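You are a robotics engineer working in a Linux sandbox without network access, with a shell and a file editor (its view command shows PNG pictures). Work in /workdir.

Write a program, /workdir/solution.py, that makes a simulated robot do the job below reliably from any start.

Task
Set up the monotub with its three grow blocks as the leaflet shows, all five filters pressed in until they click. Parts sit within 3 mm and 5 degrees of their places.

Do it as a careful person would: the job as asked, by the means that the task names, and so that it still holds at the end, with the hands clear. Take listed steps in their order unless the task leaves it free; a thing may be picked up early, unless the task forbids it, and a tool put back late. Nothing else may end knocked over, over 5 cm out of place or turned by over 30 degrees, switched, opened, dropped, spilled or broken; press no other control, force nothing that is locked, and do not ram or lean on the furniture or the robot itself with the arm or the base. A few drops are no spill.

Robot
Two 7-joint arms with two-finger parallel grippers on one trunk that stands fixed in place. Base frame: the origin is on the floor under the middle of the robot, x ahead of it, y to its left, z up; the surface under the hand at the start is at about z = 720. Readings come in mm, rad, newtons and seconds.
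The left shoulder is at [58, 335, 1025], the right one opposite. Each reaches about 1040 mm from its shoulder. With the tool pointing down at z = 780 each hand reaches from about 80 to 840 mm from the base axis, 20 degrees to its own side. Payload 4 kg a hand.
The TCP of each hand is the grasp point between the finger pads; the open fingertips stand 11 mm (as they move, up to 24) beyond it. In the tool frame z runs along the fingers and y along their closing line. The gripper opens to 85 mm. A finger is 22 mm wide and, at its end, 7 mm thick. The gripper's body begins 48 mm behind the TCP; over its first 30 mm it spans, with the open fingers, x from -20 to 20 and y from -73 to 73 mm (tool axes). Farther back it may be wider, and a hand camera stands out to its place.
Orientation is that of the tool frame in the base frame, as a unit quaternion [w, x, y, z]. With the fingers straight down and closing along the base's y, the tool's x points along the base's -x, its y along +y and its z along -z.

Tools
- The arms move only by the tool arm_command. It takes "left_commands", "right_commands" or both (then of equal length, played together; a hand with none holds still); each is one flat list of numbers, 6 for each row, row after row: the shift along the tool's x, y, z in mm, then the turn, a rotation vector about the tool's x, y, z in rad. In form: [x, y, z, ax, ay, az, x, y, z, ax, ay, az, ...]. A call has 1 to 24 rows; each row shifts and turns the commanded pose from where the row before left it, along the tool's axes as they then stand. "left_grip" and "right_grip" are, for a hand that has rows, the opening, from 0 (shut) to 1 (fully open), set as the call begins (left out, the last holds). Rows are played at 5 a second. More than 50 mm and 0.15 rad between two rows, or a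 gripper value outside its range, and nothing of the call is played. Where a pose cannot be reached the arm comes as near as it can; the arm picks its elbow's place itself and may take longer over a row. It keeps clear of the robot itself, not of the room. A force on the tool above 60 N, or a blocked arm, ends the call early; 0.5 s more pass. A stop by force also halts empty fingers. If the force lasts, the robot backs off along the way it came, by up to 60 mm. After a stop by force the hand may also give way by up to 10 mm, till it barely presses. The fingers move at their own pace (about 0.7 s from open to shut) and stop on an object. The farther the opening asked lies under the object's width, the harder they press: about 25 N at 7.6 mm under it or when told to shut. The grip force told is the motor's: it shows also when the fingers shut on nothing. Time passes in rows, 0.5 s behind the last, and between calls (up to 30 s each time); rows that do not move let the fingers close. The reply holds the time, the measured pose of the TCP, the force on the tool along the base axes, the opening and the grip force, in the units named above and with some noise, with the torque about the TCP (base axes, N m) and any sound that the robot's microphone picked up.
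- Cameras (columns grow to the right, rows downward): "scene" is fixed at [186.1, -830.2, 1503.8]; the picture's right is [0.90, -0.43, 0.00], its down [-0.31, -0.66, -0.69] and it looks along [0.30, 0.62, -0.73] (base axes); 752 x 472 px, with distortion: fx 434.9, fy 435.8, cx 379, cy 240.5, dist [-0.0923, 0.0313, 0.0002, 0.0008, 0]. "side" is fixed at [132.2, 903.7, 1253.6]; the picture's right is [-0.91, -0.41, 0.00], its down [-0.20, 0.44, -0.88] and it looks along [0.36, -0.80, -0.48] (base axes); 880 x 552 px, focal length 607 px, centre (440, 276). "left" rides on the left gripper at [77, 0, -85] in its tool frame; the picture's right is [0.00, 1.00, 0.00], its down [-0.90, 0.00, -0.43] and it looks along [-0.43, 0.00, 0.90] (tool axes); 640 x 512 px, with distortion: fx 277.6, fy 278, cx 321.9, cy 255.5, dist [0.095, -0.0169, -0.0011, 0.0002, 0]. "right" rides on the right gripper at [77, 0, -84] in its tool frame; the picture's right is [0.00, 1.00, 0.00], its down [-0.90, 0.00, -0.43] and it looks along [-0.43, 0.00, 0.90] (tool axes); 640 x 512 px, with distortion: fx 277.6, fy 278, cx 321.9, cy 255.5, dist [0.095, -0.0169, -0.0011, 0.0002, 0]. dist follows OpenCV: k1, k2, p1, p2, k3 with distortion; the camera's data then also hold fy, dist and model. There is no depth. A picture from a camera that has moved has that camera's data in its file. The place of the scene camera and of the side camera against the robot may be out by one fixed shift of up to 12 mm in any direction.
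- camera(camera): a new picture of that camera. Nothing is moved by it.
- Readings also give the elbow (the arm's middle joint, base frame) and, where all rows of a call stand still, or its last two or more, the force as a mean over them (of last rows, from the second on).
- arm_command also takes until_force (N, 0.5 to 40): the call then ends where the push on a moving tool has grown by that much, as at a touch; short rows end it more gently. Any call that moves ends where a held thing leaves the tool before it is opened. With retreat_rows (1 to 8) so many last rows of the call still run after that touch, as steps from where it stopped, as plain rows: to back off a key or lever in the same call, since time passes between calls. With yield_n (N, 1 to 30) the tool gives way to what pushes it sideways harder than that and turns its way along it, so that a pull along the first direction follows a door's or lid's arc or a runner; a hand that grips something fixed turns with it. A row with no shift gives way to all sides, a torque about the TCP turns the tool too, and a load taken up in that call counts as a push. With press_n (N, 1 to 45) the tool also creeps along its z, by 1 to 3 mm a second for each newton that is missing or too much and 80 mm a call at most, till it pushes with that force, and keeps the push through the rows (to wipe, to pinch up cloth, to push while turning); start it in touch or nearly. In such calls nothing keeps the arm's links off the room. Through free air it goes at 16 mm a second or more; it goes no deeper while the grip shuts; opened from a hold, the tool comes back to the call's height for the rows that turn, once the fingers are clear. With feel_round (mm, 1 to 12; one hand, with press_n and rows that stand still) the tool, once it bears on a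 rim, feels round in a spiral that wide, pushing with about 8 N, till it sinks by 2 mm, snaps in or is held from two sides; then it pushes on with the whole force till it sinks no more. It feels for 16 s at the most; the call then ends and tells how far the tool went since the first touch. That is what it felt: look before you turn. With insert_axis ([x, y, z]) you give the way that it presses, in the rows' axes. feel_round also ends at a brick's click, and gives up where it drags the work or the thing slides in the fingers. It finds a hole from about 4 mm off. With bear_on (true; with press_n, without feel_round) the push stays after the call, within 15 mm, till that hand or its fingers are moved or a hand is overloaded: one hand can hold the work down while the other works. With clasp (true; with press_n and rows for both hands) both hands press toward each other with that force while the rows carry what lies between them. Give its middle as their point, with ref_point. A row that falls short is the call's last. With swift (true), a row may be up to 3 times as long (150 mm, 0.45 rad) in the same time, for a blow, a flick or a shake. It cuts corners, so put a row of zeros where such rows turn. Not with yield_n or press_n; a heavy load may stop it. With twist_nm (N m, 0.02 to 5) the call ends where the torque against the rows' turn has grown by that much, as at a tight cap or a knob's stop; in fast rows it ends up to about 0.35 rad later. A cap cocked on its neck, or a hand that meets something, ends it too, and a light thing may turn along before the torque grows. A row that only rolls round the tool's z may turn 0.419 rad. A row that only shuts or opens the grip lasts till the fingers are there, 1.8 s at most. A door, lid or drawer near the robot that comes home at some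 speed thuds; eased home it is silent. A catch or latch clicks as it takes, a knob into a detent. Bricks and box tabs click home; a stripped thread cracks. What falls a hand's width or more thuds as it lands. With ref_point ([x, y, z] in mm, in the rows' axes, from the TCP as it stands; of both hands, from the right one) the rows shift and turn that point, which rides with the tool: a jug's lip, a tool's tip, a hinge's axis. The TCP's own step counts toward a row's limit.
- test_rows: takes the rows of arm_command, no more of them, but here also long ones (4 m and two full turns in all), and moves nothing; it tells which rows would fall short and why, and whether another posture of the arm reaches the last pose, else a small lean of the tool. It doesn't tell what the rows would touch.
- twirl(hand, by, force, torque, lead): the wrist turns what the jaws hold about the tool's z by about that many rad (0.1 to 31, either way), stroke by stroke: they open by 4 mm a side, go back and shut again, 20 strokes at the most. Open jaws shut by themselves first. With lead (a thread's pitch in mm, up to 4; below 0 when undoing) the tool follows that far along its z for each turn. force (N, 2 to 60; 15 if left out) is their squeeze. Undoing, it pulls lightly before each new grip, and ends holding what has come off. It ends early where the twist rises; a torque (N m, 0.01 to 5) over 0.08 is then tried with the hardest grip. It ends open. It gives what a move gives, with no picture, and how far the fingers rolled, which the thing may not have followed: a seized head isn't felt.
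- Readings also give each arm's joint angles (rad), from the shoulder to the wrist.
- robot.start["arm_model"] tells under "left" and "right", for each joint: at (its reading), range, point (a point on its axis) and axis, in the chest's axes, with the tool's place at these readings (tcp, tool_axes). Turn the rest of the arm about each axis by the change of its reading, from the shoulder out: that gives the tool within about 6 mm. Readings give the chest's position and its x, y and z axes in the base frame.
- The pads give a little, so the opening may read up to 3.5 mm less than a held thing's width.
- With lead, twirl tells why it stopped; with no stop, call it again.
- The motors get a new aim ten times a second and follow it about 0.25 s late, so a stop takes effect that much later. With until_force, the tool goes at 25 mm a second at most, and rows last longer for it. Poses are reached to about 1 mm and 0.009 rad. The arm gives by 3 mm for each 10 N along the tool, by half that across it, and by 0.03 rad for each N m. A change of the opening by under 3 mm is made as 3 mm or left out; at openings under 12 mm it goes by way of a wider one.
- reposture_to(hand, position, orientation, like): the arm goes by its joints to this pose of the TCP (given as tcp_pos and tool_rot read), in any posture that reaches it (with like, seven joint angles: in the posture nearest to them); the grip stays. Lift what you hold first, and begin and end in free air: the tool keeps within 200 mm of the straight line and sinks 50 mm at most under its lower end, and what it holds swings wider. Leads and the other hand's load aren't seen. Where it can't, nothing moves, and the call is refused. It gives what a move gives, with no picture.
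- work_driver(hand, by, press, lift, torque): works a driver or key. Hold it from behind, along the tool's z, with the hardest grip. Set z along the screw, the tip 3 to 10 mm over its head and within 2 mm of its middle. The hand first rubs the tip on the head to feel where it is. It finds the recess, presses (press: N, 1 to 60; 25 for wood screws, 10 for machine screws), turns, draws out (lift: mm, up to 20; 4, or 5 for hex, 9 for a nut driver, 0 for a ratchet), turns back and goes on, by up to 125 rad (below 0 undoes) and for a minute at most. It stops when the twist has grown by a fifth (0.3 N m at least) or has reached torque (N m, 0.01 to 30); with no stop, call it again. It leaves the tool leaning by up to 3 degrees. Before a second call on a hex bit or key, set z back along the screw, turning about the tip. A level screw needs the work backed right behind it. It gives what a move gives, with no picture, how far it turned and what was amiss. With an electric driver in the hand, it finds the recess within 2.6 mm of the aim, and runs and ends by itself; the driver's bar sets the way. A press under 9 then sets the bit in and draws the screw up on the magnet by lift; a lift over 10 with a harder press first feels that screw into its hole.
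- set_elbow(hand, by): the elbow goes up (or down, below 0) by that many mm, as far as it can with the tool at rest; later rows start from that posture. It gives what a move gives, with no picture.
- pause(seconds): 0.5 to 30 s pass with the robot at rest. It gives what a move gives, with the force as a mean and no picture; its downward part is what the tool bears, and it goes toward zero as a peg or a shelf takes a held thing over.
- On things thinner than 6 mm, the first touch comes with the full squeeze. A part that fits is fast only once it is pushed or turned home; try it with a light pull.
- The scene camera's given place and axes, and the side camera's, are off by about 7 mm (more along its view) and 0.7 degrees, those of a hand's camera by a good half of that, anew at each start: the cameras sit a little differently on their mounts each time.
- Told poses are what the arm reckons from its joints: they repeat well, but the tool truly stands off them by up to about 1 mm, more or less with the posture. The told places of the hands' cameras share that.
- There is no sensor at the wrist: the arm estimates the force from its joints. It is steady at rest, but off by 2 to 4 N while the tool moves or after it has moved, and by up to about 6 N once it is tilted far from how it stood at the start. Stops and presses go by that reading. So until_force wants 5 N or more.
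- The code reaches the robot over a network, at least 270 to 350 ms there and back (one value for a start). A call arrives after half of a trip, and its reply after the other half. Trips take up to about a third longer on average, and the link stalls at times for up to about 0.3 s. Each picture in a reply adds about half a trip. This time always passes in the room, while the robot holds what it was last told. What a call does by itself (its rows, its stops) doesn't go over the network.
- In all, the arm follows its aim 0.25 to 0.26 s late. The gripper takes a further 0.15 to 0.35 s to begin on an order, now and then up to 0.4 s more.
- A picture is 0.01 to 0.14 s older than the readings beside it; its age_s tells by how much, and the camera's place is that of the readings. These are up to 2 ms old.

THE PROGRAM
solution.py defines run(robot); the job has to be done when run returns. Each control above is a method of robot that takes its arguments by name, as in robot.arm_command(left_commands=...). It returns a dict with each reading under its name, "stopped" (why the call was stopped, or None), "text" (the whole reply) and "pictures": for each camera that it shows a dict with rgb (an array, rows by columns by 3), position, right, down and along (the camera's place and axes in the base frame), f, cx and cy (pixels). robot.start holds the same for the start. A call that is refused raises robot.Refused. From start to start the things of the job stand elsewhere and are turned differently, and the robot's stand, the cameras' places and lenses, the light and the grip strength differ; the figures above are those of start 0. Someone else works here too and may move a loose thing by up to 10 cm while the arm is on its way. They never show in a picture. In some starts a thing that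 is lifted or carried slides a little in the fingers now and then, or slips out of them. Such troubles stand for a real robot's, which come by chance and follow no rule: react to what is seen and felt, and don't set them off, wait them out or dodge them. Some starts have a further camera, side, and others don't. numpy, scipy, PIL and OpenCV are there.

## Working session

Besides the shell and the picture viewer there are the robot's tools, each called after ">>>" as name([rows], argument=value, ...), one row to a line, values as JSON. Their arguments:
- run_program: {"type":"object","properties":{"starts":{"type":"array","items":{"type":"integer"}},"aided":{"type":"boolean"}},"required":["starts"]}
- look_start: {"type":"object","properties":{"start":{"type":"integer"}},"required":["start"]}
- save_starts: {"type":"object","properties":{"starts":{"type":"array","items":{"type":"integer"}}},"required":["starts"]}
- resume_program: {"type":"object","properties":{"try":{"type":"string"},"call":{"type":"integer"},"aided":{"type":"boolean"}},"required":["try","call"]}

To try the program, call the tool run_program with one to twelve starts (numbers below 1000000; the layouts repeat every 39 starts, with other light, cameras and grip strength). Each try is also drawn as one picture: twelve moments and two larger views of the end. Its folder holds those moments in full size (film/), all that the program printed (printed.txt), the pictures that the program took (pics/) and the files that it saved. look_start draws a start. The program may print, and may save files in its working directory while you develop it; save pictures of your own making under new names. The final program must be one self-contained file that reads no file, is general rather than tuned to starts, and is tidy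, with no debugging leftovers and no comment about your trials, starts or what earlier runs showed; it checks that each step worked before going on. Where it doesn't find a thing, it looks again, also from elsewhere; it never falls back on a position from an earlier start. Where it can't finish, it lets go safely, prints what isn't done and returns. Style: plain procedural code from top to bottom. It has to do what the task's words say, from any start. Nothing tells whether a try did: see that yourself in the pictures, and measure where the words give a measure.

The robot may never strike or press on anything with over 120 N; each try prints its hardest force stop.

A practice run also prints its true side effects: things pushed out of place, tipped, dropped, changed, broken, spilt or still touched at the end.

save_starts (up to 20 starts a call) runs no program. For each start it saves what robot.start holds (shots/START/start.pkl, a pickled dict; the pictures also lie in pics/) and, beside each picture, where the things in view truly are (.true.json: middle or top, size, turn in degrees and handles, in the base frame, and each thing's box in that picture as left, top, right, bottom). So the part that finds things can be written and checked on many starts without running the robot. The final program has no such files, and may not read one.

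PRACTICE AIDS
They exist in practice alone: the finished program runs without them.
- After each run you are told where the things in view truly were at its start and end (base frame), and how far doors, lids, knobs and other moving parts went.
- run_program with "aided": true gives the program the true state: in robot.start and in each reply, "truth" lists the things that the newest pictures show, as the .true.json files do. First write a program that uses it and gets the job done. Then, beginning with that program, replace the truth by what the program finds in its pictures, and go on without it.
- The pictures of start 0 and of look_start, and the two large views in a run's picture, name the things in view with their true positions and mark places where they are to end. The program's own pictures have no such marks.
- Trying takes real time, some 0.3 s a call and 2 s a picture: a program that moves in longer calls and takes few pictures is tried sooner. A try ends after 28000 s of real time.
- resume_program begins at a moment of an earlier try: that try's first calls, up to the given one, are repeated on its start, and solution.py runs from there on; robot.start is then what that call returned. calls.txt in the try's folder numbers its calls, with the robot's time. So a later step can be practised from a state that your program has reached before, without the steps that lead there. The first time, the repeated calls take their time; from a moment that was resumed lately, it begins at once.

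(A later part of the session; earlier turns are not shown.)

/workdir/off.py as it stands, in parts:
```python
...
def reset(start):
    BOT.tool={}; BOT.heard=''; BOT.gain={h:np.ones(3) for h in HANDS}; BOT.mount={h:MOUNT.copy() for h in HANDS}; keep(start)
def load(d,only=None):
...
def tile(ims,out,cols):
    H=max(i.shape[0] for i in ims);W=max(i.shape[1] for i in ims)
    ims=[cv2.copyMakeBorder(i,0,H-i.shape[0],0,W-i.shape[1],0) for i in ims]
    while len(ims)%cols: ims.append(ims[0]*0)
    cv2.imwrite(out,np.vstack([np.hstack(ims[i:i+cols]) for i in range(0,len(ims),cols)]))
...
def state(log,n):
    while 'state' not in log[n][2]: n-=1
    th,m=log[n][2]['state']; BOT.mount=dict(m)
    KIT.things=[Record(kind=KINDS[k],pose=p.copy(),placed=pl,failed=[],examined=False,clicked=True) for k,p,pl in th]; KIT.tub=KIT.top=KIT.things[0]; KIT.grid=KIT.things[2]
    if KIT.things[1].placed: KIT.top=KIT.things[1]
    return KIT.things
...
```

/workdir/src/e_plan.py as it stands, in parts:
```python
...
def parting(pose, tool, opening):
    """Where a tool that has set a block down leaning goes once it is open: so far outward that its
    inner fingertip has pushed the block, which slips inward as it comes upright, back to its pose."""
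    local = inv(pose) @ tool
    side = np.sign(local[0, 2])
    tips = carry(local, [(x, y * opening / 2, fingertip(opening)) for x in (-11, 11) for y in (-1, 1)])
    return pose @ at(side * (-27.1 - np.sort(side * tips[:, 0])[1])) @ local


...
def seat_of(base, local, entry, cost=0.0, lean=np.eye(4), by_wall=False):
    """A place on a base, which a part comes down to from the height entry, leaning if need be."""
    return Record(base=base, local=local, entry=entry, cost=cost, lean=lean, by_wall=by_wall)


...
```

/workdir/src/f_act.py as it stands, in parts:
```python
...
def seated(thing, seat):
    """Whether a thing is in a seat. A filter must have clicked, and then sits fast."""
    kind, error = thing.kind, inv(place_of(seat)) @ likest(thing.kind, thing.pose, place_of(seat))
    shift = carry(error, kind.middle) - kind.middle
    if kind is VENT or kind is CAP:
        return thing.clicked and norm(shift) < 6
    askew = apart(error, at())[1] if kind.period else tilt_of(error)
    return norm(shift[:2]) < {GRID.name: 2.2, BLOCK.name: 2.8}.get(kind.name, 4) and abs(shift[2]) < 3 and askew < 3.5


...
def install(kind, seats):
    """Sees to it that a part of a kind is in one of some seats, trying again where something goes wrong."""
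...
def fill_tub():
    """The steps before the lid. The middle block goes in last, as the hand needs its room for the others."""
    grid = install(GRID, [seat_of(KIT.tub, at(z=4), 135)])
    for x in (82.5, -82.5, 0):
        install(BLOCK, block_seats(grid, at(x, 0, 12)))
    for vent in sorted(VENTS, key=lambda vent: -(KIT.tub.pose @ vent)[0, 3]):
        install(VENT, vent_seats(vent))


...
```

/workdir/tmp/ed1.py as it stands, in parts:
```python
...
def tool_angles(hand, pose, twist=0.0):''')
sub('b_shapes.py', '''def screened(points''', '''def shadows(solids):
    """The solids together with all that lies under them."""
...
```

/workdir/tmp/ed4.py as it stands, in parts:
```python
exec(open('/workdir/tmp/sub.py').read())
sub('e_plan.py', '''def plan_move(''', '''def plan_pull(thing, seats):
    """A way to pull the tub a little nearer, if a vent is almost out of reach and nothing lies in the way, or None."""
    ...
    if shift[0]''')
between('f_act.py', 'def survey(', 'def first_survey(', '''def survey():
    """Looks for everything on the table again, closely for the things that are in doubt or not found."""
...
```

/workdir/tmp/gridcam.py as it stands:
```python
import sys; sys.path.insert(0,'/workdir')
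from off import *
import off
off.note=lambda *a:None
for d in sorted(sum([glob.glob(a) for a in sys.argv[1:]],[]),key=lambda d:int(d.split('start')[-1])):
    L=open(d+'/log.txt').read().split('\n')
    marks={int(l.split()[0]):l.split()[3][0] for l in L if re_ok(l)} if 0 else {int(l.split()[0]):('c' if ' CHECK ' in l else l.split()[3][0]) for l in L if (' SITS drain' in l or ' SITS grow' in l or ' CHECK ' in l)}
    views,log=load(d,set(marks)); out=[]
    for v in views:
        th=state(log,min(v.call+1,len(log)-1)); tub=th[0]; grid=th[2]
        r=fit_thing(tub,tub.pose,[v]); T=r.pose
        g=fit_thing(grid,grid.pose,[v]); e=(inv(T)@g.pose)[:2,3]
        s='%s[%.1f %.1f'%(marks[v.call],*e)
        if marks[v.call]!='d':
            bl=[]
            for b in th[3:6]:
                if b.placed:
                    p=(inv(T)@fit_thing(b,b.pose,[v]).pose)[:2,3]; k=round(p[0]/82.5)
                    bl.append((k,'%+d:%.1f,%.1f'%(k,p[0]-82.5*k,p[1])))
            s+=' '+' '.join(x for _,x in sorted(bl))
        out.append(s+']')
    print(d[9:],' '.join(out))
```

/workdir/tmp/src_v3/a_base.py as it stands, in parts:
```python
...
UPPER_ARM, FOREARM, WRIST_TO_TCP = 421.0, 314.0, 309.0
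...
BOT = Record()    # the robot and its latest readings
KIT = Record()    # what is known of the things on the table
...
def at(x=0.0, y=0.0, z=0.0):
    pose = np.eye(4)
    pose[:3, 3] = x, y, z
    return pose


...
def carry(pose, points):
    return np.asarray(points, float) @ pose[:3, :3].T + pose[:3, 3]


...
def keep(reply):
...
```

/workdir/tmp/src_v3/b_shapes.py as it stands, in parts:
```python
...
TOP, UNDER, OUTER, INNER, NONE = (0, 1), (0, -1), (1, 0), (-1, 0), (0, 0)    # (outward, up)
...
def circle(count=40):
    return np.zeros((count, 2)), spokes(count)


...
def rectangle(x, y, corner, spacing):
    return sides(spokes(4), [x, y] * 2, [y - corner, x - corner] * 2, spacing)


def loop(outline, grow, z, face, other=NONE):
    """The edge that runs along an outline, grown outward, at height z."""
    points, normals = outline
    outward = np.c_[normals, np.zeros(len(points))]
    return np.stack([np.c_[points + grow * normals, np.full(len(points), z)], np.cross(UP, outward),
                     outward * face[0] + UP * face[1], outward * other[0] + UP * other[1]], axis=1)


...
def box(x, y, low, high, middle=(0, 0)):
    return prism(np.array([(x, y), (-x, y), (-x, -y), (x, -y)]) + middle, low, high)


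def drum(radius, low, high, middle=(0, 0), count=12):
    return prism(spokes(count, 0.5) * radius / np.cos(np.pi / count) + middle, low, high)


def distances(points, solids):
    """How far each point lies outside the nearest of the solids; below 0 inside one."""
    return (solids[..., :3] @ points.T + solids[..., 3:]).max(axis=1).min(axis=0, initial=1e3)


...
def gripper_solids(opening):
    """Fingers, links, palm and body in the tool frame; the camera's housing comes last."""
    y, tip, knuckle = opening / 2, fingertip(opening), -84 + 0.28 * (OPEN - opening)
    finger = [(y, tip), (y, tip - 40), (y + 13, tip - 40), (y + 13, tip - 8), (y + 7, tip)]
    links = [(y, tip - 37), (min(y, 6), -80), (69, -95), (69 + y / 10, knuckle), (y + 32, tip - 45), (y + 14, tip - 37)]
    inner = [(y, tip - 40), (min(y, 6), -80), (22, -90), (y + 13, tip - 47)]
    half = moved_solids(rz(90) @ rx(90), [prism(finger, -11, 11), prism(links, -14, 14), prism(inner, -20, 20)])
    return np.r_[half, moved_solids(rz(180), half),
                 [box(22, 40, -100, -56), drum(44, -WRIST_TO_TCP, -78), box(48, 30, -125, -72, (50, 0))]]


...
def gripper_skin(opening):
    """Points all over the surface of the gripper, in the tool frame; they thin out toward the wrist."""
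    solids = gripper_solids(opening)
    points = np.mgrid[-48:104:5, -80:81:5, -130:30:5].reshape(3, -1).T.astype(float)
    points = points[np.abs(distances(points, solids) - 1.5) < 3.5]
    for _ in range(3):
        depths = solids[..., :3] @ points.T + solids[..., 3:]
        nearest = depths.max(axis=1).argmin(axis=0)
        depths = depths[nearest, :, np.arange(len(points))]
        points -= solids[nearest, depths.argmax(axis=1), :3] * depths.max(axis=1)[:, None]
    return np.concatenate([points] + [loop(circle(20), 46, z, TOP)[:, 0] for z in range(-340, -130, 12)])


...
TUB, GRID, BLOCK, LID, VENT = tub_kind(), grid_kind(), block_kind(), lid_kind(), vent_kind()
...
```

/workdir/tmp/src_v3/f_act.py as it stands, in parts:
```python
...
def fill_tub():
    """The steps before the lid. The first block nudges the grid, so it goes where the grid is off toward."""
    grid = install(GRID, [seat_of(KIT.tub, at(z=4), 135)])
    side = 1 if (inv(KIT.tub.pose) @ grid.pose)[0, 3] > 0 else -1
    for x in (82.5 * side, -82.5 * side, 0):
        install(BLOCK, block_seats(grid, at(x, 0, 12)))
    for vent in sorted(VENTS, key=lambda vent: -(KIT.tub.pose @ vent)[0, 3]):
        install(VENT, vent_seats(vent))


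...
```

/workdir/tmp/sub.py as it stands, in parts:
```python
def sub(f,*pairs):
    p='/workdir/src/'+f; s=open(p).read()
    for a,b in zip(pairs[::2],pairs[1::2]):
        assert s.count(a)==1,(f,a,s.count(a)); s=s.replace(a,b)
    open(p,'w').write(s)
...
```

>>> run_program(starts=[3,5,6,8,9,21], aided=true)

```text
start 3: the program ran to its end; ended at 310 s after 141 calls; force stops 0; side effects: none; picture: runs/022_start3/film.png
truly, at the start (base frame, mm): monotub middle [602.0, -98.0, 785.0], turned -161.0 degrees; drain grid middle [765.0, 297.0, 740.0], turned 107.0 degrees; grow block middle [525.0, 556.0, 750.0], turned -17.0 degrees; grow block middle [521.0, 356.0, 750.0], turned -1.0 degrees; grow block middle [390.0, 348.0, 750.0], turned 2.0 degrees; monotub lid middle [674.0, -428.0, 740.0], turned -93.0 degrees; humidity gauge middle [484.0, -408.0, 733.0], turned 69.0 degrees; mist nozzle middle [488.0, -610.0, 742.0], turned -167.0 degrees; air fan middle [436.0, -513.0, 732.0], turned -96.0 degrees; vent filter middle [573.0, 130.0, 738.0], turned -29.0 degrees; vent filter middle [412.0, 109.0, 738.0], turned -41.0 degrees; vent filter middle [473.0, -335.0, 738.0], turned -36.0 degrees; vent filter middle [518.0, -287.0, 738.0], turned -33.0 degrees; fan filter middle [381.0, -346.0, 729.0], turned 78.0 degrees
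truly, at the end (base frame, mm): monotub middle [602.0, -98.0, 785.0], turned -161.0 degrees; drain grid middle [600.0, -98.0, 744.0], turned 19.0 degrees; grow block middle [601.0, -98.0, 762.0], turned -160.0 degrees; grow block middle [680.0, -70.0, 762.0], turned -161.0 degrees; grow block middle [523.0, -125.0, 762.0], turned -160.0 degrees; monotub lid middle [674.0, -428.0, 740.0], turned -93.0 degrees; humidity gauge middle [484.0, -408.0, 733.0], turned 69.0 degrees; mist nozzle middle [488.0, -610.0, 742.0], turned -167.0 degrees; air fan middle [436.0, -513.0, 732.0], turned -96.0 degrees; vent filter middle [573.0, 130.0, 738.0], turned -29.0 degrees; vent filter middle [412.0, 109.0, 738.0], turned -41.0 degrees; vent filter middle [473.0, -335.0, 738.0], turned -36.0 degrees; vent filter middle [518.0, -287.0, 738.0], turned -33.0 degrees; fan filter middle [381.0, -346.0, 729.0], turned 78.0 degrees
Not in place: lid, vent filter, vent filter, vent filter, vent filter, mist nozzle, humidity gauge, fan, fan filter.
cpu 51.8 calls 141

start 5: the program ran to its end; ended at 378 s after 163 calls; force stops 0; side effects: none; picture: runs/022_start5/film.png
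truly, at the start (base frame, mm): monotub middle [546.0, -52.0, 785.0], turned 163.0 degrees; drain grid middle [614.0, 277.0, 740.0], turned -11.0 degrees; grow block middle [433.0, 553.0, 750.0], turned -91.0 degrees; grow block middle [343.0, 400.0, 750.0], turned -167.0 degrees; grow block middle [355.0, 250.0, 750.0], turned -65.0 degrees; monotub lid middle [583.0, -450.0, 740.0], turned -90.0 degrees; humidity gauge middle [442.0, -662.0, 733.0], turned -155.0 degrees; mist nozzle middle [310.0, -544.0, 742.0], turned -63.0 degrees; air fan middle [384.0, -556.0, 732.0], turned -70.0 degrees; vent filter middle [294.0, 137.0, 738.0], turned -21.0 degrees; vent filter middle [328.0, 24.0, 738.0], turned -13.0 degrees; vent filter middle [346.0, -387.0, 738.0], turned -34.0 degrees; vent filter middle [474.0, -261.0, 738.0], turned -45.0 degrees; fan filter middle [312.0, -465.0, 729.0], turned -6.0 degrees; leaflet middle [826.0, -448.0, 853.0], turned -87.0 degrees
truly, at the end (base frame, mm): monotub middle [546.0, -52.0, 785.0], turned 163.0 degrees; drain grid middle [545.0, -52.0, 744.0], turned 163.0 degrees; grow block middle [546.0, -52.0, 762.0], turned 164.0 degrees; grow block middle [466.0, -29.0, 762.0], turned 164.0 degrees; grow block middle [626.0, -76.0, 762.0], turned 163.0 degrees; monotub lid middle [583.0, -450.0, 740.0], turned -90.0 degrees; humidity gauge middle [442.0, -662.0, 733.0], turned -155.0 degrees; mist nozzle middle [310.0, -544.0, 742.0], turned -63.0 degrees; air fan middle [384.0, -556.0, 732.0], turned -70.0 degrees; vent filter middle [294.0, 137.0, 738.0], turned -21.0 degrees; vent filter middle [328.0, 24.0, 738.0], turned -13.0 degrees; vent filter middle [346.0, -387.0, 738.0], turned -34.0 degrees; vent filter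 middle [474.0, -261.0, 738.0], turned -45.0 degrees; fan filter middle [312.0, -465.0, 729.0], turned -6.0 degrees
Looking again, as the grow block slipped out of the fingers.
Not in place: lid, vent filter, vent filter, vent filter, vent filter, mist nozzle, humidity gauge, fan, fan filter.
cpu 66.4 calls 163

start 6: the program ran to its end; ended at 269 s after 121 calls; force stops 0; side effects: none; picture: runs/022_start6/film.png
truly, at the start (base frame, mm): monotub middle [550.0, 50.0, 785.0], turned -90.0 degrees; drain grid middle [789.0, 407.0, 740.0], turned 117.0 degrees; grow block middle [504.0, 639.0, 750.0], turned -158.0 degrees; grow block middle [522.0, 511.0, 750.0], turned -90.0 degrees; grow block middle [514.0, 414.0, 750.0], turned -76.0 degrees; monotub lid middle [731.0, -269.0, 740.0], turned -91.0 degrees; humidity gauge middle [747.0, -20.0, 733.0], turned -6.0 degrees; mist nozzle middle [455.0, -135.0, 742.0], turned 141.0 degrees; air fan middle [524.0, -309.0, 732.0], turned -145.0 degrees; vent filter middle [485.0, 329.0, 738.0], turned -3.0 degrees; vent filter middle [556.0, 313.0, 738.0], turned -47.0 degrees; vent filter middle [517.0, -232.0, 738.0], turned -17.0 degrees; vent filter middle [527.0, -167.0, 738.0], turned -14.0 degrees; fan filter middle [437.0, -259.0, 729.0], turned 67.0 degrees
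truly, at the end (base frame, mm): monotub middle [550.0, 50.0, 785.0], turned -90.0 degrees; drain grid middle [549.0, 50.0, 744.0], turned 90.0 degrees; grow block middle [549.0, 49.0, 762.0], turned 89.0 degrees; grow block middle [551.0, 134.0, 762.0], turned -91.0 degrees; grow block middle [550.0, -34.0, 762.0], turned -90.0 degrees; monotub lid middle [731.0, -269.0, 740.0], turned -91.0 degrees; humidity gauge middle [747.0, -20.0, 733.0], turned -6.0 degrees; mist nozzle middle [455.0, -135.0, 742.0], turned 141.0 degrees; air fan middle [524.0, -309.0, 732.0], turned -145.0 degrees; vent filter middle [485.0, 329.0, 738.0], turned -3.0 degrees; vent filter middle [556.0, 313.0, 738.0], turned -47.0 degrees; vent filter middle [517.0, -232.0, 738.0], turned -17.0 degrees; vent filter middle [527.0, -167.0, 738.0], turned -14.0 degrees; fan filter middle [437.0, -259.0, 729.0], turned 67.0 degrees
Not in place: lid, vent filter, vent filter, vent filter, vent filter, mist nozzle, humidity gauge, fan, fan filter.
cpu 50.2 calls 121

start 8: the program ran to its end; ended at 293 s after 131 calls; force stops 0; side effects: none; picture: runs/022_start8/film.png
truly, at the start (base frame, mm): monotub middle [594.0, 55.0, 785.0], turned -138.0 degrees; drain grid middle [716.0, 473.0, 740.0], turned -128.0 degrees; grow block middle [444.0, 627.0, 750.0], turned 48.0 degrees; grow block middle [430.0, 488.0, 750.0], turned -106.0 degrees; grow block middle [368.0, 379.0, 750.0], turned -86.0 degrees; monotub lid middle [661.0, -298.0, 740.0], turned -88.0 degrees; humidity gauge middle [374.0, -324.0, 733.0], turned -131.0 degrees; mist nozzle middle [464.0, -572.0, 742.0], turned -159.0 degrees; air fan middle [362.0, -490.0, 732.0], turned -166.0 degrees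; vent filter middle [386.0, 283.0, 738.0], turned -44.0 degrees; vent filter middle [486.0, 271.0, 738.0], turned -14.0 degrees; vent filter middle [386.0, -218.0, 738.0], turned -3.0 degrees; vent filter middle [492.0, -175.0, 738.0], turned -54.0 degrees; fan filter middle [362.0, -114.0, 729.0], turned -30.0 degrees
truly, at the end (base frame, mm): monotub middle [594.0, 55.0, 785.0], turned -138.0 degrees; drain grid middle [595.0, 56.0, 744.0], turned -139.0 degrees; grow block middle [594.0, 56.0, 762.0], turned 42.0 degrees; grow block middle [532.0, 0.0, 762.0], turned -138.0 degrees; grow block middle [656.0, 110.0, 762.0], turned -138.0 degrees; monotub lid middle [661.0, -298.0, 740.0], turned -88.0 degrees; humidity gauge middle [374.0, -324.0, 733.0], turned -131.0 degrees; mist nozzle middle [464.0, -572.0, 742.0], turned -159.0 degrees; air fan middle [362.0, -490.0, 732.0], turned -166.0 degrees; vent filter middle [386.0, 283.0, 738.0], turned -44.0 degrees; vent filter middle [486.0, 271.0, 738.0], turned -14.0 degrees; vent filter middle [386.0, -218.0, 738.0], turned -3.0 degrees; vent filter middle [492.0, -175.0, 738.0], turned -54.0 degrees; fan filter middle [362.0, -114.0, 729.0], turned -30.0 degrees
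Not in place: lid, vent filter, vent filter, vent filter, vent filter, mist nozzle, humidity gauge, fan, fan filter.
cpu 49.7 calls 131

start 9: the program ran to its end; ended at 297 s after 131 calls; force stops 0; side effects: none; picture: runs/022_start9/film.png
truly, at the start (base frame, mm): monotub middle [500.0, -100.0, 785.0], turned -90.0 degrees; drain grid middle [732.0, 231.0, 740.0], turned 171.0 degrees; grow block middle [557.0, 497.0, 750.0], turned -102.0 degrees; grow block middle [472.0, 376.0, 750.0], turned -99.0 degrees; grow block middle [451.0, 247.0, 750.0], turned -101.0 degrees; monotub lid middle [682.0, -449.0, 740.0], turned -89.0 degrees; humidity gauge middle [448.0, -423.0, 733.0], turned -157.0 degrees; mist nozzle middle [521.0, -299.0, 742.0], turned 148.0 degrees; air fan middle [527.0, -458.0, 732.0], turned -95.0 degrees; vent filter middle [519.0, 92.0, 738.0], turned -38.0 degrees; vent filter middle [435.0, 78.0, 738.0], turned -25.0 degrees; vent filter middle [410.0, -327.0, 738.0], turned -29.0 degrees; vent filter middle [521.0, -377.0, 738.0], turned -26.0 degrees; fan filter middle [517.0, -620.0, 729.0], turned -92.0 degrees
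truly, at the end (base frame, mm): monotub middle [500.0, -100.0, 785.0], turned -90.0 degrees; drain grid middle [499.0, -98.0, 744.0], turned 90.0 degrees; grow block middle [500.0, -99.0, 762.0], turned -90.0 degrees; grow block middle [500.0, -16.0, 762.0], turned -90.0 degrees; grow block middle [500.0, -182.0, 762.0], turned -90.0 degrees; monotub lid middle [682.0, -449.0, 740.0], turned -89.0 degrees; humidity gauge middle [448.0, -423.0, 733.0], turned -157.0 degrees; mist nozzle middle [521.0, -299.0, 742.0], turned 148.0 degrees; air fan middle [527.0, -458.0, 732.0], turned -95.0 degrees; vent filter middle [519.0, 92.0, 738.0], turned -38.0 degrees; vent filter middle [435.0, 78.0, 738.0], turned -25.0 degrees; vent filter middle [410.0, -327.0, 738.0], turned -29.0 degrees; vent filter middle [521.0, -377.0, 738.0], turned -26.0 degrees; fan filter middle [517.0, -620.0, 729.0], turned -92.0 degrees
Not in place: lid, vent filter, vent filter, vent filter, vent filter, mist nozzle, humidity gauge, fan, fan filter.
cpu 50.4 calls 131

start 21: the program ran to its end; ended at 384 s after 168 calls; force stops 0; side effects: none; picture: runs/022_start21/film.png
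truly, at the start (base frame, mm): monotub middle [550.0, -150.0, 785.0], turned -90.0 degrees; drain grid middle [925.0, 90.0, 740.0], turned -61.0 degrees; grow block middle [493.0, 401.0, 750.0], turned -22.0 degrees; grow block middle [500.0, 269.0, 750.0], turned -99.0 degrees; grow block middle [601.0, 172.0, 750.0], turned -94.0 degrees; monotub lid middle [734.0, -505.0, 740.0], turned -91.0 degrees; humidity gauge middle [754.0, -216.0, 733.0], turned 92.0 degrees; mist nozzle middle [525.0, -334.0, 742.0], turned 147.0 degrees; air fan middle [491.0, -699.0, 732.0], turned -158.0 degrees; vent filter middle [588.0, 27.0, 738.0], turned -24.0 degrees; vent filter middle [685.0, 64.0, 738.0], turned -10.0 degrees; vent filter middle [443.0, -363.0, 738.0], turned -49.0 degrees; vent filter middle [545.0, -422.0, 738.0], turned -51.0 degrees; fan filter middle [577.0, -684.0, 729.0], turned -14.0 degrees
truly, at the end (base frame, mm): monotub middle [546.0, -148.0, 785.0], turned -90.0 degrees; drain grid middle [546.0, -147.0, 744.0], turned -90.0 degrees; grow block middle [545.0, -148.0, 762.0], turned -91.0 degrees; grow block middle [546.0, -230.0, 762.0], turned -89.0 degrees; grow block middle [547.0, -64.0, 762.0], turned -91.0 degrees; monotub lid middle [734.0, -505.0, 740.0], turned -91.0 degrees; humidity gauge middle [754.0, -216.0, 733.0], turned 92.0 degrees; mist nozzle middle [525.0, -334.0, 742.0], turned 147.0 degrees; air fan middle [491.0, -699.0, 732.0], turned -158.0 degrees; vent filter middle [588.0, 27.0, 738.0], turned -24.0 degrees; vent filter middle [685.0, 64.0, 738.0], turned -10.0 degrees; vent filter middle [443.0, -363.0, 738.0], turned -49.0 degrees; vent filter middle [545.0, -422.0, 738.0], turned -51.0 degrees; fan filter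 middle [577.0, -684.0, 729.0], turned -14.0 degrees
Not in place: lid, vent filter, vent filter, vent filter, vent filter, mist nozzle, humidity gauge, fan, fan filter.
cpu 58.9 calls 168
```

```bash
cd /workdir && export OPENBLAS_NUM_THREADS=1 && python3 tmp/gridcam.py 'runs/022*'; python3 tmp/part.py 'runs/022*'; python3 tmp/judge.py 'runs/022*' | cut -c1-200
```

```text
start3 d[0.5 -0.2] g[-1.4 0.4 +1:0.4,0.2] g[-1.2 0.3 -1:-1.0,0.4 +1:0.4,-0.1] g[-1.4 0.5 -1:-1.2,0.5 +0:-0.8,-0.0 +1:0.3,0.0] c[-1.3 0.3 -1:-1.1,1.0 +0:-1.0,0.4 +1:0.5,0.6]
start5 d[0.6 -0.7] g[-0.9 -0.6 +1:1.0,-0.1] g[-0.7 -0.5 -1:-1.1,-0.7 +1:1.0,-0.2] g[-0.7 -0.4 -1:-1.2,-0.7 +0:-0.3,-0.5 +1:0.9,-0.2] c[-0.6 -0.7 -1:-1.1,-0.5 +0:-0.4,-0.4 +1:1.2,0.0]
start6 d[0.5 -0.9] g[-0.8 -0.6 +1:1.0,0.6] g[0.1 -0.7 -1:-1.3,1.1 +1:2.0,0.6] g[-0.4 -0.7 -1:-1.6,1.1 +0:0.7,-0.3 +1:1.7,0.6] c[-0.2 -0.4 -1:-1.4,0.8 +0:0.8,-0.5 +1:1.8,0.2]
start8 d[1.0 -0.0] g[0.9 -0.2 +1:0.7,-0.5] g[0.8 0.1 -1:-1.0,-0.1 +1:0.6,-0.5] g[0.9 0.2 -1:-1.3,-0.2 +0:0.9,0.3 +1:0.9,-0.4] c[1.2 -0.3 -1:-0.9,-0.1 +0:0.9,0.2 +1:1.1,-0.3]
start9 d[-0.9 -0.8] g[-1.9 -0.9 +1:-0.2,0.5] g[-1.9 -0.8 -1:-1.4,0.5 +1:0.1,0.6] g[-2.1 -0.9 -1:-1.6,0.4 +0:-0.4,-0.4 +1:-0.2,0.5] c[-1.9 -0.3 -1:-1.6,0.4 +0:-0.4,-0.6 +1:-0.0,0.4]
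start21 d[1.9 -3.9] d[1.5 -0.3] g[1.5 -0.2 +1:1.1,-1.6] g[1.9 -0.3 -1:1.1,-0.5 +1:1.7,-1.3] g[1.6 -0.1 -1:0.8,-0.7 +0:0.6,0.0 +1:1.5,-1.5] c[1.6 -0.6 -1:0.7,-0.2 +0:0.5,0.6 +1:1.5,-0.9]
start3 left  [107.   9. -12.] 6. tip -6.3(w55.2 f2.0) -9.5(w62.0 f3.3) -5.0(w61.6 f-0.0) -2.7(w61.6 f-0.2) | block out 0.4 in T0 0.2
start3 left  [110.   5.  11.] 7. tip -6.1(w55.2 f-0.3) -9.1(w61.6 f0.6) -4.6(w61.6 f-0.3) -1.5(w61.6 f-0.4) | block out 1.0 in T0 0.7
start5 left  [ 73.   0. -11.] 6. tip -5.6(w55.2 f1.0) -8.5(w61.6 f3.1) -5.0(w61.2 f0.3) -1.7(w61.2 f-0.0) | block out 1.0 in T0 0.6
start5 left  [74. -0. 12.] 5.0 tip -4.4(w56.0 f-0.6) -7.1(w61.6 f0.7) -3.6(w61.2 f-0.9) -1.0(w61.2 f-2.3) | block out 1.1 in T0 1.0
start6 left  [180.   0.  11.] 5. tip -5.8(w55.3 f-0.6) -8.9(w62.1 f2.4) -4.4(w61.5 f-0.7) -2.3(w61.5 f0.3) | block out 1.0 in T0 1.0
start6 left  [180.   0. -11.] 5. tip -5.6(w54.7 f-0.8) -7.8(w62.1 f1.6) -4.9(w61.5 f-0.0) -2.1(w61.5 f-0.8) | block out 1.3 in T0 1.5
start8 left  [132.   0. -11.] 5. tip -6.2(w55.2 f0.7) -9.0(w61.6 f2.3) -4.3(w61.6 f0.3) -1.7(w61.6 f-0.6) | block out 0.7 in T0 1.0
start8 left  [132.   0.  11.] 4. tip -6.4(w54.8 f0.1) -9.2(w61.6 f1.4) -5.0(w61.6 f-0.6) -2.5(w61.6 f-0.9) | block out 1.0 in T0 -0.2
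start9 left  [180.   0.  11.] 6. tip -6.3(w54.9 f-0.2) -9.5(w62.1 f2.2) -5.3(w61.5 f-1.7) -2.9(w61.5 f-1.2) | block out -0.2 in T0 -0.8
start9 left  [180.   0. -11.] 6. tip -5.3(w55.2 f0.7) -7.7(w62.1 f3.8) -4.2(w61.5 f1.2) -1.0(w61.5 f0.4) | block out 1.4 in T0 1.8
start21 left  [179.   5. -12.] 7. tip -6.2(w55.3 f1.1) -9.5(w61.6 f2.5) -4.7(w61.6 f1.7) -1.3(w61.6 f0.8) | block out 1.1 in T0 1.3
start21 left  [182.  10.  11.] 6. tip -6.8(w54.9 f-1.5) -8.5(w61.6 f0.2) -5.9(w61.2 f-1.9) -3.2(w61.2 f-2.3) | block out -1.1 in T0 -1.1
022_start3 takes 4 rises 1 stops 0 | G2.0 B1.0 B1.1 B1.0 V211.6/z-74!! V217.4/z-74!! V143.1/z-74!! V107.7/z-74!! L337.8/a68/z-120!! N248.8/z-125!! H178.2/z-126!! F233.6/a3/z-134!! C297.5/z-152!!
022_start5 takes 5 rises 1 stops 0 | G1.0 B0.0 B1.6 B1.1 V151.5/z-74!! V81.1/z-74!! V340.0/z-74!! V231.4/z-74!! L399.7/a73/z-120!! N287.8/z-125!! H158.7/z-126!! F200.1/a20/z-134!! C279.9/z-152!!
      ['102:SETBACK the grow block slipped out of the fingers']
022_start6 takes 4 rises 0 stops 0 | G1.0 B1.4 B1.8 B1.5 V122.6/z-74!! V112.0/z-74!! V124.6/z-74!! V63.0/z-74!! L366.8/z-120!! N232.0/z-125!! H164.1/z-126!! F210.4/a36/z-134!! C304.9/z-152!!
022_start8 takes 5 rises 2 stops 0 | G1.4 B1.0 B0.7 B0.7 V306.3/z-74!! V209.9/z-74!! V180.2/z-74!! V92.0/z-74!! L359.3/a50/z-120!! N312.7/z-125!! H256.1/z-126!! F320.4/a12/z-134!! C312.2/z-152!!
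022_start9 takes 4 rises 1 stops 0 | G2.2 B1.0 B1.5 B0.5 V42.8/z-74!! V28.3/z-74!! V82.4/z-74!! V121.4/z-74!! L393.6/z-120!! N126.2/z-125!! H225.0/z-126!! F174.0/a6/z-134!! C187.4/z-152!!
022_start21 takes 5 rises 4 stops 0 | G1.0 B1.0 B0.5 B1.8 V17.3/z-74!! V108.4/z-74!! V81.3/z-74!! V124.1/z-74!! L403.5/z-120!! N180.3/z-125!! H203.1/z-126!! F265.0/a23/z-134!! C181.7/z-152!!
```

```bash
cd /workdir && grep -A14 "take drain" runs/022_start21/log.txt | head -16 | cut -c1-150; grep -A14 "take drain" runs/021_start2/log.txt | head -16 | cut -c1-150;  grep -h "SITS drain" runs/02[12]*/log.txt | cut -c1-90
```

```text
11 t20 take drain grid left [208.  24.  16.] 31.4 30
14 t63 locate drain grid (-0.2 1.3 -0.0 | -0.0 0.0 0.2) 0.52 258
14 t63 search drain grid ('(925.4 91.1 720.0 | -0.0 -0.0 119.2)', (0.46), (1.02), 258)
17 t68 locate drain grid (0.3 0.8 -0.0 | 0.0 0.0 0.1) 0.54 312
17 t68 search drain grid ('(925.4 90.9 720.0 | -0.0 -0.0 118.7)', (0.53), (1.16), 312)
21 t77 locate drain grid (-0.3 -0.7 -0.0 | 0.0 0.0 -0.1) 0.57 263
21 t77 search drain grid ('(925.2 91.7 720.0 | -0.0 -0.0 119.5)', (0.39), (0.92), 264)
23 t81 locate drain grid (0.5 -0.2 -0.0 | -0.0 0.0 -0.2) 0.51 250
23 t81 search drain grid None
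26 t87 locate drain grid (-0.2 1.0 -0.0 | -0.0 0.0 0.2) 0.57 312
26 t87 search drain grid ('(925.6 90.8 720.0 | 0.0 -0.0 118.7)', (0.56), (1.2), 312)
29 t97 width 9.1
31 t99 in hand drain grid (0.7 0.7 0.6 | 0.8 -0.9 0.0) 0.58 180
36 t113 locate tub (0.3 -0.2 -0.0 | 0.0 -0.0 0.0) 0.87 306
36 t113 in hand drain grid (-0.3 -0.2 1.9 | 0.4 0.1 0.2) 0.79 173
--
11 t19 take drain grid left [163.  24.  -4.] 19.2 30
14 t59 locate drain grid (0.6 -0.2 -0.0 | 0.0 0.0 0.0) 0.8 277
16 t62 locate drain grid (-1.3 0.1 0.0 | 0.0 -0.0 -0.0) 0.58 259
18 t66 locate drain grid (1.9 0.2 -0.0 | 0.0 -0.0 0.1) 0.67 201
19 t69 width 6.9
21 t71 in hand drain grid (0.1 -0.7 -0.3 | -0.8 -0.4 -0.1) 0.64 173
25 t84 locate tub (-0.3 1.3 0.0 | -0.0 0.0 -0.1) 0.89 300
25 t84 in hand drain grid (-0.2 0.1 1.9 | -0.4 0.1 -0.1) 0.82 177
25 t84 put drain grid [93. 24. -1.] 1.6
29 t92 in hand drain grid (-0.1 -0.1 0.1 | 0.1 0.2 0.1) 0.85 177
36 t103 lowered (-0.1 -0.8 -0.2 | -0.3 0.1 0.3) [ 0.2 -1.   0.7]
40 t109 locate tub (-0.0 4.9 -0.0 | 0.0 0.0 0.2) 0.86 375
40 t109 trim left -0.2 0.87 375
40 t109 SITS drain grid (-0.6 -4.0 -0.4 | 0.2 0.2 0.0) 0.89 303
40 t109 LEVEL drain grid (-0.7 -4.0 -0.0 | 0.0 0.0 0.0) 0.89 303
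40 t109 take drain grid left [93.  9.  0.] 4.8 30
41 t116 SITS drain grid (-0.1 0.2 -1.0 | -0.1 -0.1 -0.5) 0.86 310
37 t105 SITS drain grid (-0.5 -0.2 -0.3 | -0.0 0.2 -0.1) 0.9 322
40 t107 SITS drain grid (0.1 -0.3 -0.3 | 0.1 -0.2 0.3) 0.91 327
39 t113 SITS drain grid (-0.6 -0.5 -0.5 | 0.1 -0.2 0.0) 0.92 324
40 t115 SITS drain grid (0.8 0.8 -0.5 | 0.1 -0.2 0.0) 0.85 322
40 t109 SITS drain grid (-0.6 -4.0 -0.4 | 0.2 0.2 0.0) 0.89 303
66 t164 SITS drain grid (-0.1 -1.0 -0.6 | -0.1 -0.1 0.1) 0.92 331
36 t102 SITS drain grid (-0.6 -0.0 -0.4 | 0.1 0.1 0.1) 0.91 327
40 t113 SITS drain grid (1.0 -3.9 -0.9 | 0.0 -0.4 -0.0) 0.82 301
66 t173 SITS drain grid (0.4 0.2 -0.5 | -0.0 -0.3 0.1) 0.9 328
39 t115 SITS drain grid (-0.9 0.1 -0.2 | -0.0 -0.0 -0.0) 0.94 329
37 t106 SITS drain grid (0.0 -0.7 -0.6 | 0.0 0.1 -0.1) 0.86 319
50 t139 SITS drain grid (1.7 -3.8 -0.9 | 0.1 -0.3 0.0) 0.79 303
76 t198 SITS drain grid (1.4 -0.2 -0.6 | 0.0 -0.2 -0.4) 0.91 327
37 t104 SITS drain grid (0.6 -0.1 -0.8 | -0.1 0.2 -0.2) 0.84 331
38 t108 SITS drain grid (0.6 -0.7 -0.6 | 0.2 -0.1 0.1) 0.89 319
38 t105 SITS drain grid (0.6 -1.0 -0.5 | 0.1 0.0 -0.5) 0.88 327
36 t103 SITS drain grid (0.9 0.0 -0.7 | 0.2 -0.1 -0.4) 0.93 328
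35 t103 SITS drain grid (-0.8 -0.8 -0.5 | -0.1 0.3 -0.0) 0.92 328
```

```bash
cd /workdir && export OPENBLAS_NUM_THREADS=1 && python3 - <<'E'
from off import *
import re
for d in sorted(glob.glob('runs/02[12]*')):
    log=pickle.load(open(d+'/log.pkl','rb')); reset(log[0][2]); L=open(d+'/log.txt').read().split('\n')
    hand='left' if ' left ' in [l for l in L if 'take drain' in l][0] else 'right'
    put=[l for l in L if 'put drain' in l][0]
    c=int([l for l in L if ' lowered ' in l][0].split()[0]); keep(log[c][2]); th=state(log,c); T=th[0].pose
    rim=np.concatenate([loop(rectangle(142,97,3,2),0,130,TOP)[:,0]])
    p=carry(inv(BOT.tool[hand])@T,rim); S=gripper_solids(6)
    g=distances(p,S); k=g.argmin()
    mv=[l for l in L if 'locate tub' in l and int(l.split()[0])>c][0].split('tub')[1][:12]
    print(d[5:],put.split('grid')[1],'gap %.1f'%g[k],'at tool',p[k].round(),'tub moved',mv)
E
```

```text
021_start1  [180.  15.   0.] 0.6 gap 22.7 at tool [120. -51. -49.] tub moved  (-0.2 -0.5 
021_start10  [180.   9.  -0.] 0.0 gap 13.9 at tool [112. -43. -61.] tub moved  (-0.1 -0.1 
021_start12  [177.  12.   0.] 0.0 gap 17.5 at tool [115.  46. -55.] tub moved  (0.1 -0.0 0
021_start15  [168.  10.   0.] 0.3 gap 13.4 at tool [111.  42. -60.] tub moved  (0.0 0.1 0.
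021_start18  [166.   9.   0.] 0.0 gap 13.6 at tool [112.  43. -59.] tub moved  (-0.8 -0.3 
021_start2  [93. 24. -1.] 1.6 gap 4.0 at tool [ -48.  -13. -105.] tub moved  (-0.0 4.9 -
021_start20  [91. 10. -0.] 0.0 gap 12.7 at tool [111. -42. -61.] tub moved  (0.3 0.2 0.
021_start21  [180.  24.   2.] 2.4 gap 4.5 at tool [ -48.  -13. -103.] tub moved  (0.7 4.9 -0
021_start28  [152.  10.   1.] 0.0 gap 15.5 at tool [113. -45. -57.] tub moved  (-0.4 0.1 0
021_start36  [73. 10. -0.] 1.0 gap 15.6 at tool [112.  44. -56.] tub moved  (0.4 0.1 0.
022_start21  [180.  25.   1.] 4.7 gap 4.0 at tool [ -48.   11. -103.] tub moved  (1.4 4.0 -0
022_start3  [109.   9.  -0.] 1.1 gap 12.4 at tool [110. -41. -61.] tub moved  (0.5 -0.5 0
022_start5  [73.  9. -0.] 0.4 gap 13.5 at tool [112. -42. -62.] tub moved  (0.3 0.5 0.
022_start6  [180.   9.   0.] 0.0 gap 14.0 at tool [112. -43. -62.] tub moved  (-0.0 -0.2 
022_start8  [131.   9.   0.] 0.0 gap 14.5 at tool [113. -43. -61.] tub moved  (-0.7 0.6 -
022_start9  [180.   9.   0.] 0.6 gap 13.7 at tool [112. -42. -62.] tub moved  (0.6 0.2 -0
```

```bash
cd /workdir && export OPENBLAS_NUM_THREADS=1 && python3 - <<'E'
from off import *
ims=[]
for s in (0,1,2,3,4,5,6,7,8,9,10,11):
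    st=pickle.load(open(f'shots/{s}/start.pkl','rb')); reset(st)
    for cam,h in (('side','left'),):
        p=st['pictures'].get(cam)
        if not p: continue
        R=np.array([p['right'],p['down'],p['along']]); 
        def pr(P):
            q=(P-np.array(p['position']))@R.T; return q[:,:2]/q[:,2:]*p['f']+[p['cx'],p['cy']]
        T=BOT.tool[h]; c=pr(carry(T,[(0,0,-90)]))[0]
        if not(60<c[0]<820 and 60<c[1]<490): continue
        z=3.2; lo=c-[100,100]
        im=cv2.warpAffine(np.ascontiguousarray(p['rgb'][:,:,::-1]),np.array([[z,0,-lo[0]*z],[0,z,-lo[1]*z]]),(640,640),flags=cv2.INTER_CUBIC)
        im=np.clip((im/255.)**0.6*255,0,255).astype(np.uint8)
        pts=np.array([(x,0,zz) for zz in range(-300,-70,10) for x in(-44,44)]+[(-48,0,-104),(0,0,0)])
        for q in pr(carry(T,pts)): cv2.circle(im,tuple(np.int32((q-lo)*z)),2,(0,255,0),-1)
        ims.append(im)
tile(ims[:2],'tmp/a.png',2)
E
```

```text
(no output)
```

View /workdir/tmp/a.png

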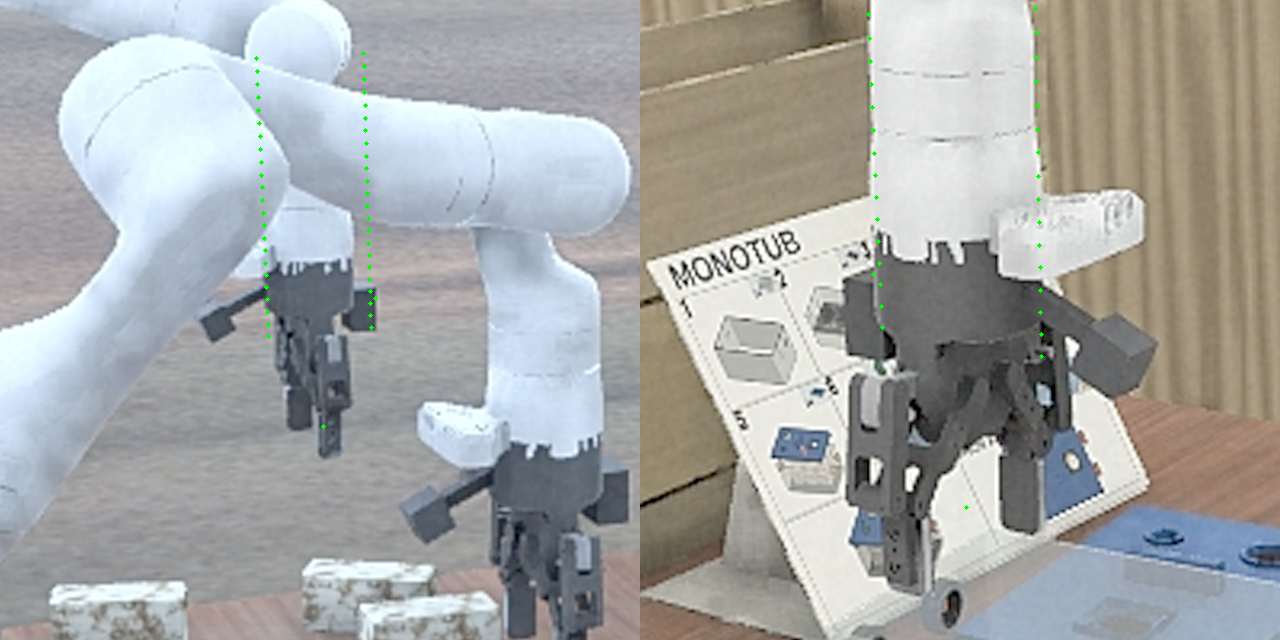

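```bash
cd /workdir && python3 - <<'E'
exec(open('/workdir/tmp/sub.py').read())
sub('b_shapes.py','''                 [box(22, 40, -100, -56), drum(44, -WRIST_TO_TCP, -78), box(48, 30, -125, -72, (50, 0))]]
''','''                 [box(22, 40, -100, -56), drum(44, -WRIST_TO_TCP, -78), box(12, 18, -125, -84, (-49, 0)),
                  box(48, 30, -125, -72, (50, 0))]]
''','np.mgrid[-48:104:5,','np.mgrid[-63:104:5,')
sub('e_plan.py','side * (-27.1 - np.sort','side * (-27.8 - np.sort')
sub('f_act.py','''    """The steps before the lid. The middle block goes in last, as the hand needs its room for the others."""
    grid = install(GRID, [seat_of(KIT.tub, at(z=4), 135)])
    for x in (82.5, -82.5, 0):
''','''    """The steps before the lid. The first block nudges the grid, so it goes where the grid is off toward."""
    grid = install(GRID, [seat_of(KIT.tub, at(0.5, 0, 4), 135)])
    side = 1 if (inv(KIT.tub.pose) @ grid.pose)[0, 3] > 0 else -1
    for x in (82.5 * side, -82.5 * side, 0):
''','{GRID.name: 2.2, BLOCK.name: 2.8}','{GRID.name: 1.9, BLOCK.name: 2.4}')
E
cat tmp/t5.py
```

```text
import sys; sys.path.insert(0,'/workdir')
from off import *
def things_of(s):
    T=layout(s); th=[Record(kind=NAMES[t['name']],pose=truth_pose(t),placed=t['name']=='monotub',failed=[]) for t in T]
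    tub=[t for t in th if t.kind is TUB][0]
    for t in th:
        if t.kind is VENT:
            t.pose=t.pose@rz(-62)
            if t.pose[:2,0]@(t.pose[:2,3]-tub.pose[:2,3])<0: t.pose=t.pose@rz(180)
    KIT.things,KIT.tub=th,tub; KIT.top=tub; KIT.table=Record(pose=at(z=TABLE))
    feet = np.concatenate([carry(thing.pose, thing.kind.edges[:, 0])[:, :2] for thing in th])
    KIT.area = np.insert(ConvexHull(feet).equations, 2, 0, axis=1)[None]
def desc(p):
    if not p: return 'NONE'
    a=tool_angles(p.hand,p.thing.pose@p.take.tool)
    return f'{p.hand[0]}{p.take.cost:.0f}+{p.put.cost:.0f}'+('N' if p.take.opening-p.grip.width<7 else '')+('X' if p.take.exit.outward[2]<0.99 else '')+('(relay)' if p.put.seat.base is KIT.table else '')
if __name__=='__main__':
  for s in map(int,sys.argv[1:]):
    things_of(s); out=[]; t0=time.time()
    def install(kind,seats):
        ts=[t for t in KIT.things if t.kind is kind and not t.placed]
        for _ in range(3):
            p=plan_step(ts,seats); out.append(kind.name[:2]+' '+desc(p))
            t=p.thing if p else ts[0]; seat=p.put.seat if p else seats[0]
            t.pose=place_of(seat)
            if seat.base is not KIT.table: break
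        if kind.radius>100 and p:
            h=OTHER[p.hand]; tool=raised(seat.base.pose@p.put.local,seat.entry+20)@p.grip.tool; keep_=t.pose; t.pose=tool@inv(p.grip.tool)
            posts, heights, target = [], terrain(130), carry(KIT.tub.pose, (0, 0, 60))
            for side in spokes(24):
                for post in posts_for(h, target, carry(KIT.tub.pose, (*300 * side, 290)), heights):
                    post.cost += 12 * (side[0] ** 2 - side[1] ** 2) ** 2; post.side=side
                    posts.append(post)
            post = cheapest(posts, lambda post: crowding(h, post.tool, tool)); t.pose=keep_
            out.append('W%.0f/%.0f/z%.0f'%(post.cost,heading(post.side),post.tool[2,3]) if post else 'WNONE')
        t.placed=True
        return t
    import off; off.install=install; off.assemble()
    print(s,' '.join(out),'%.0fs'%(time.time()-t0),flush=True)
```

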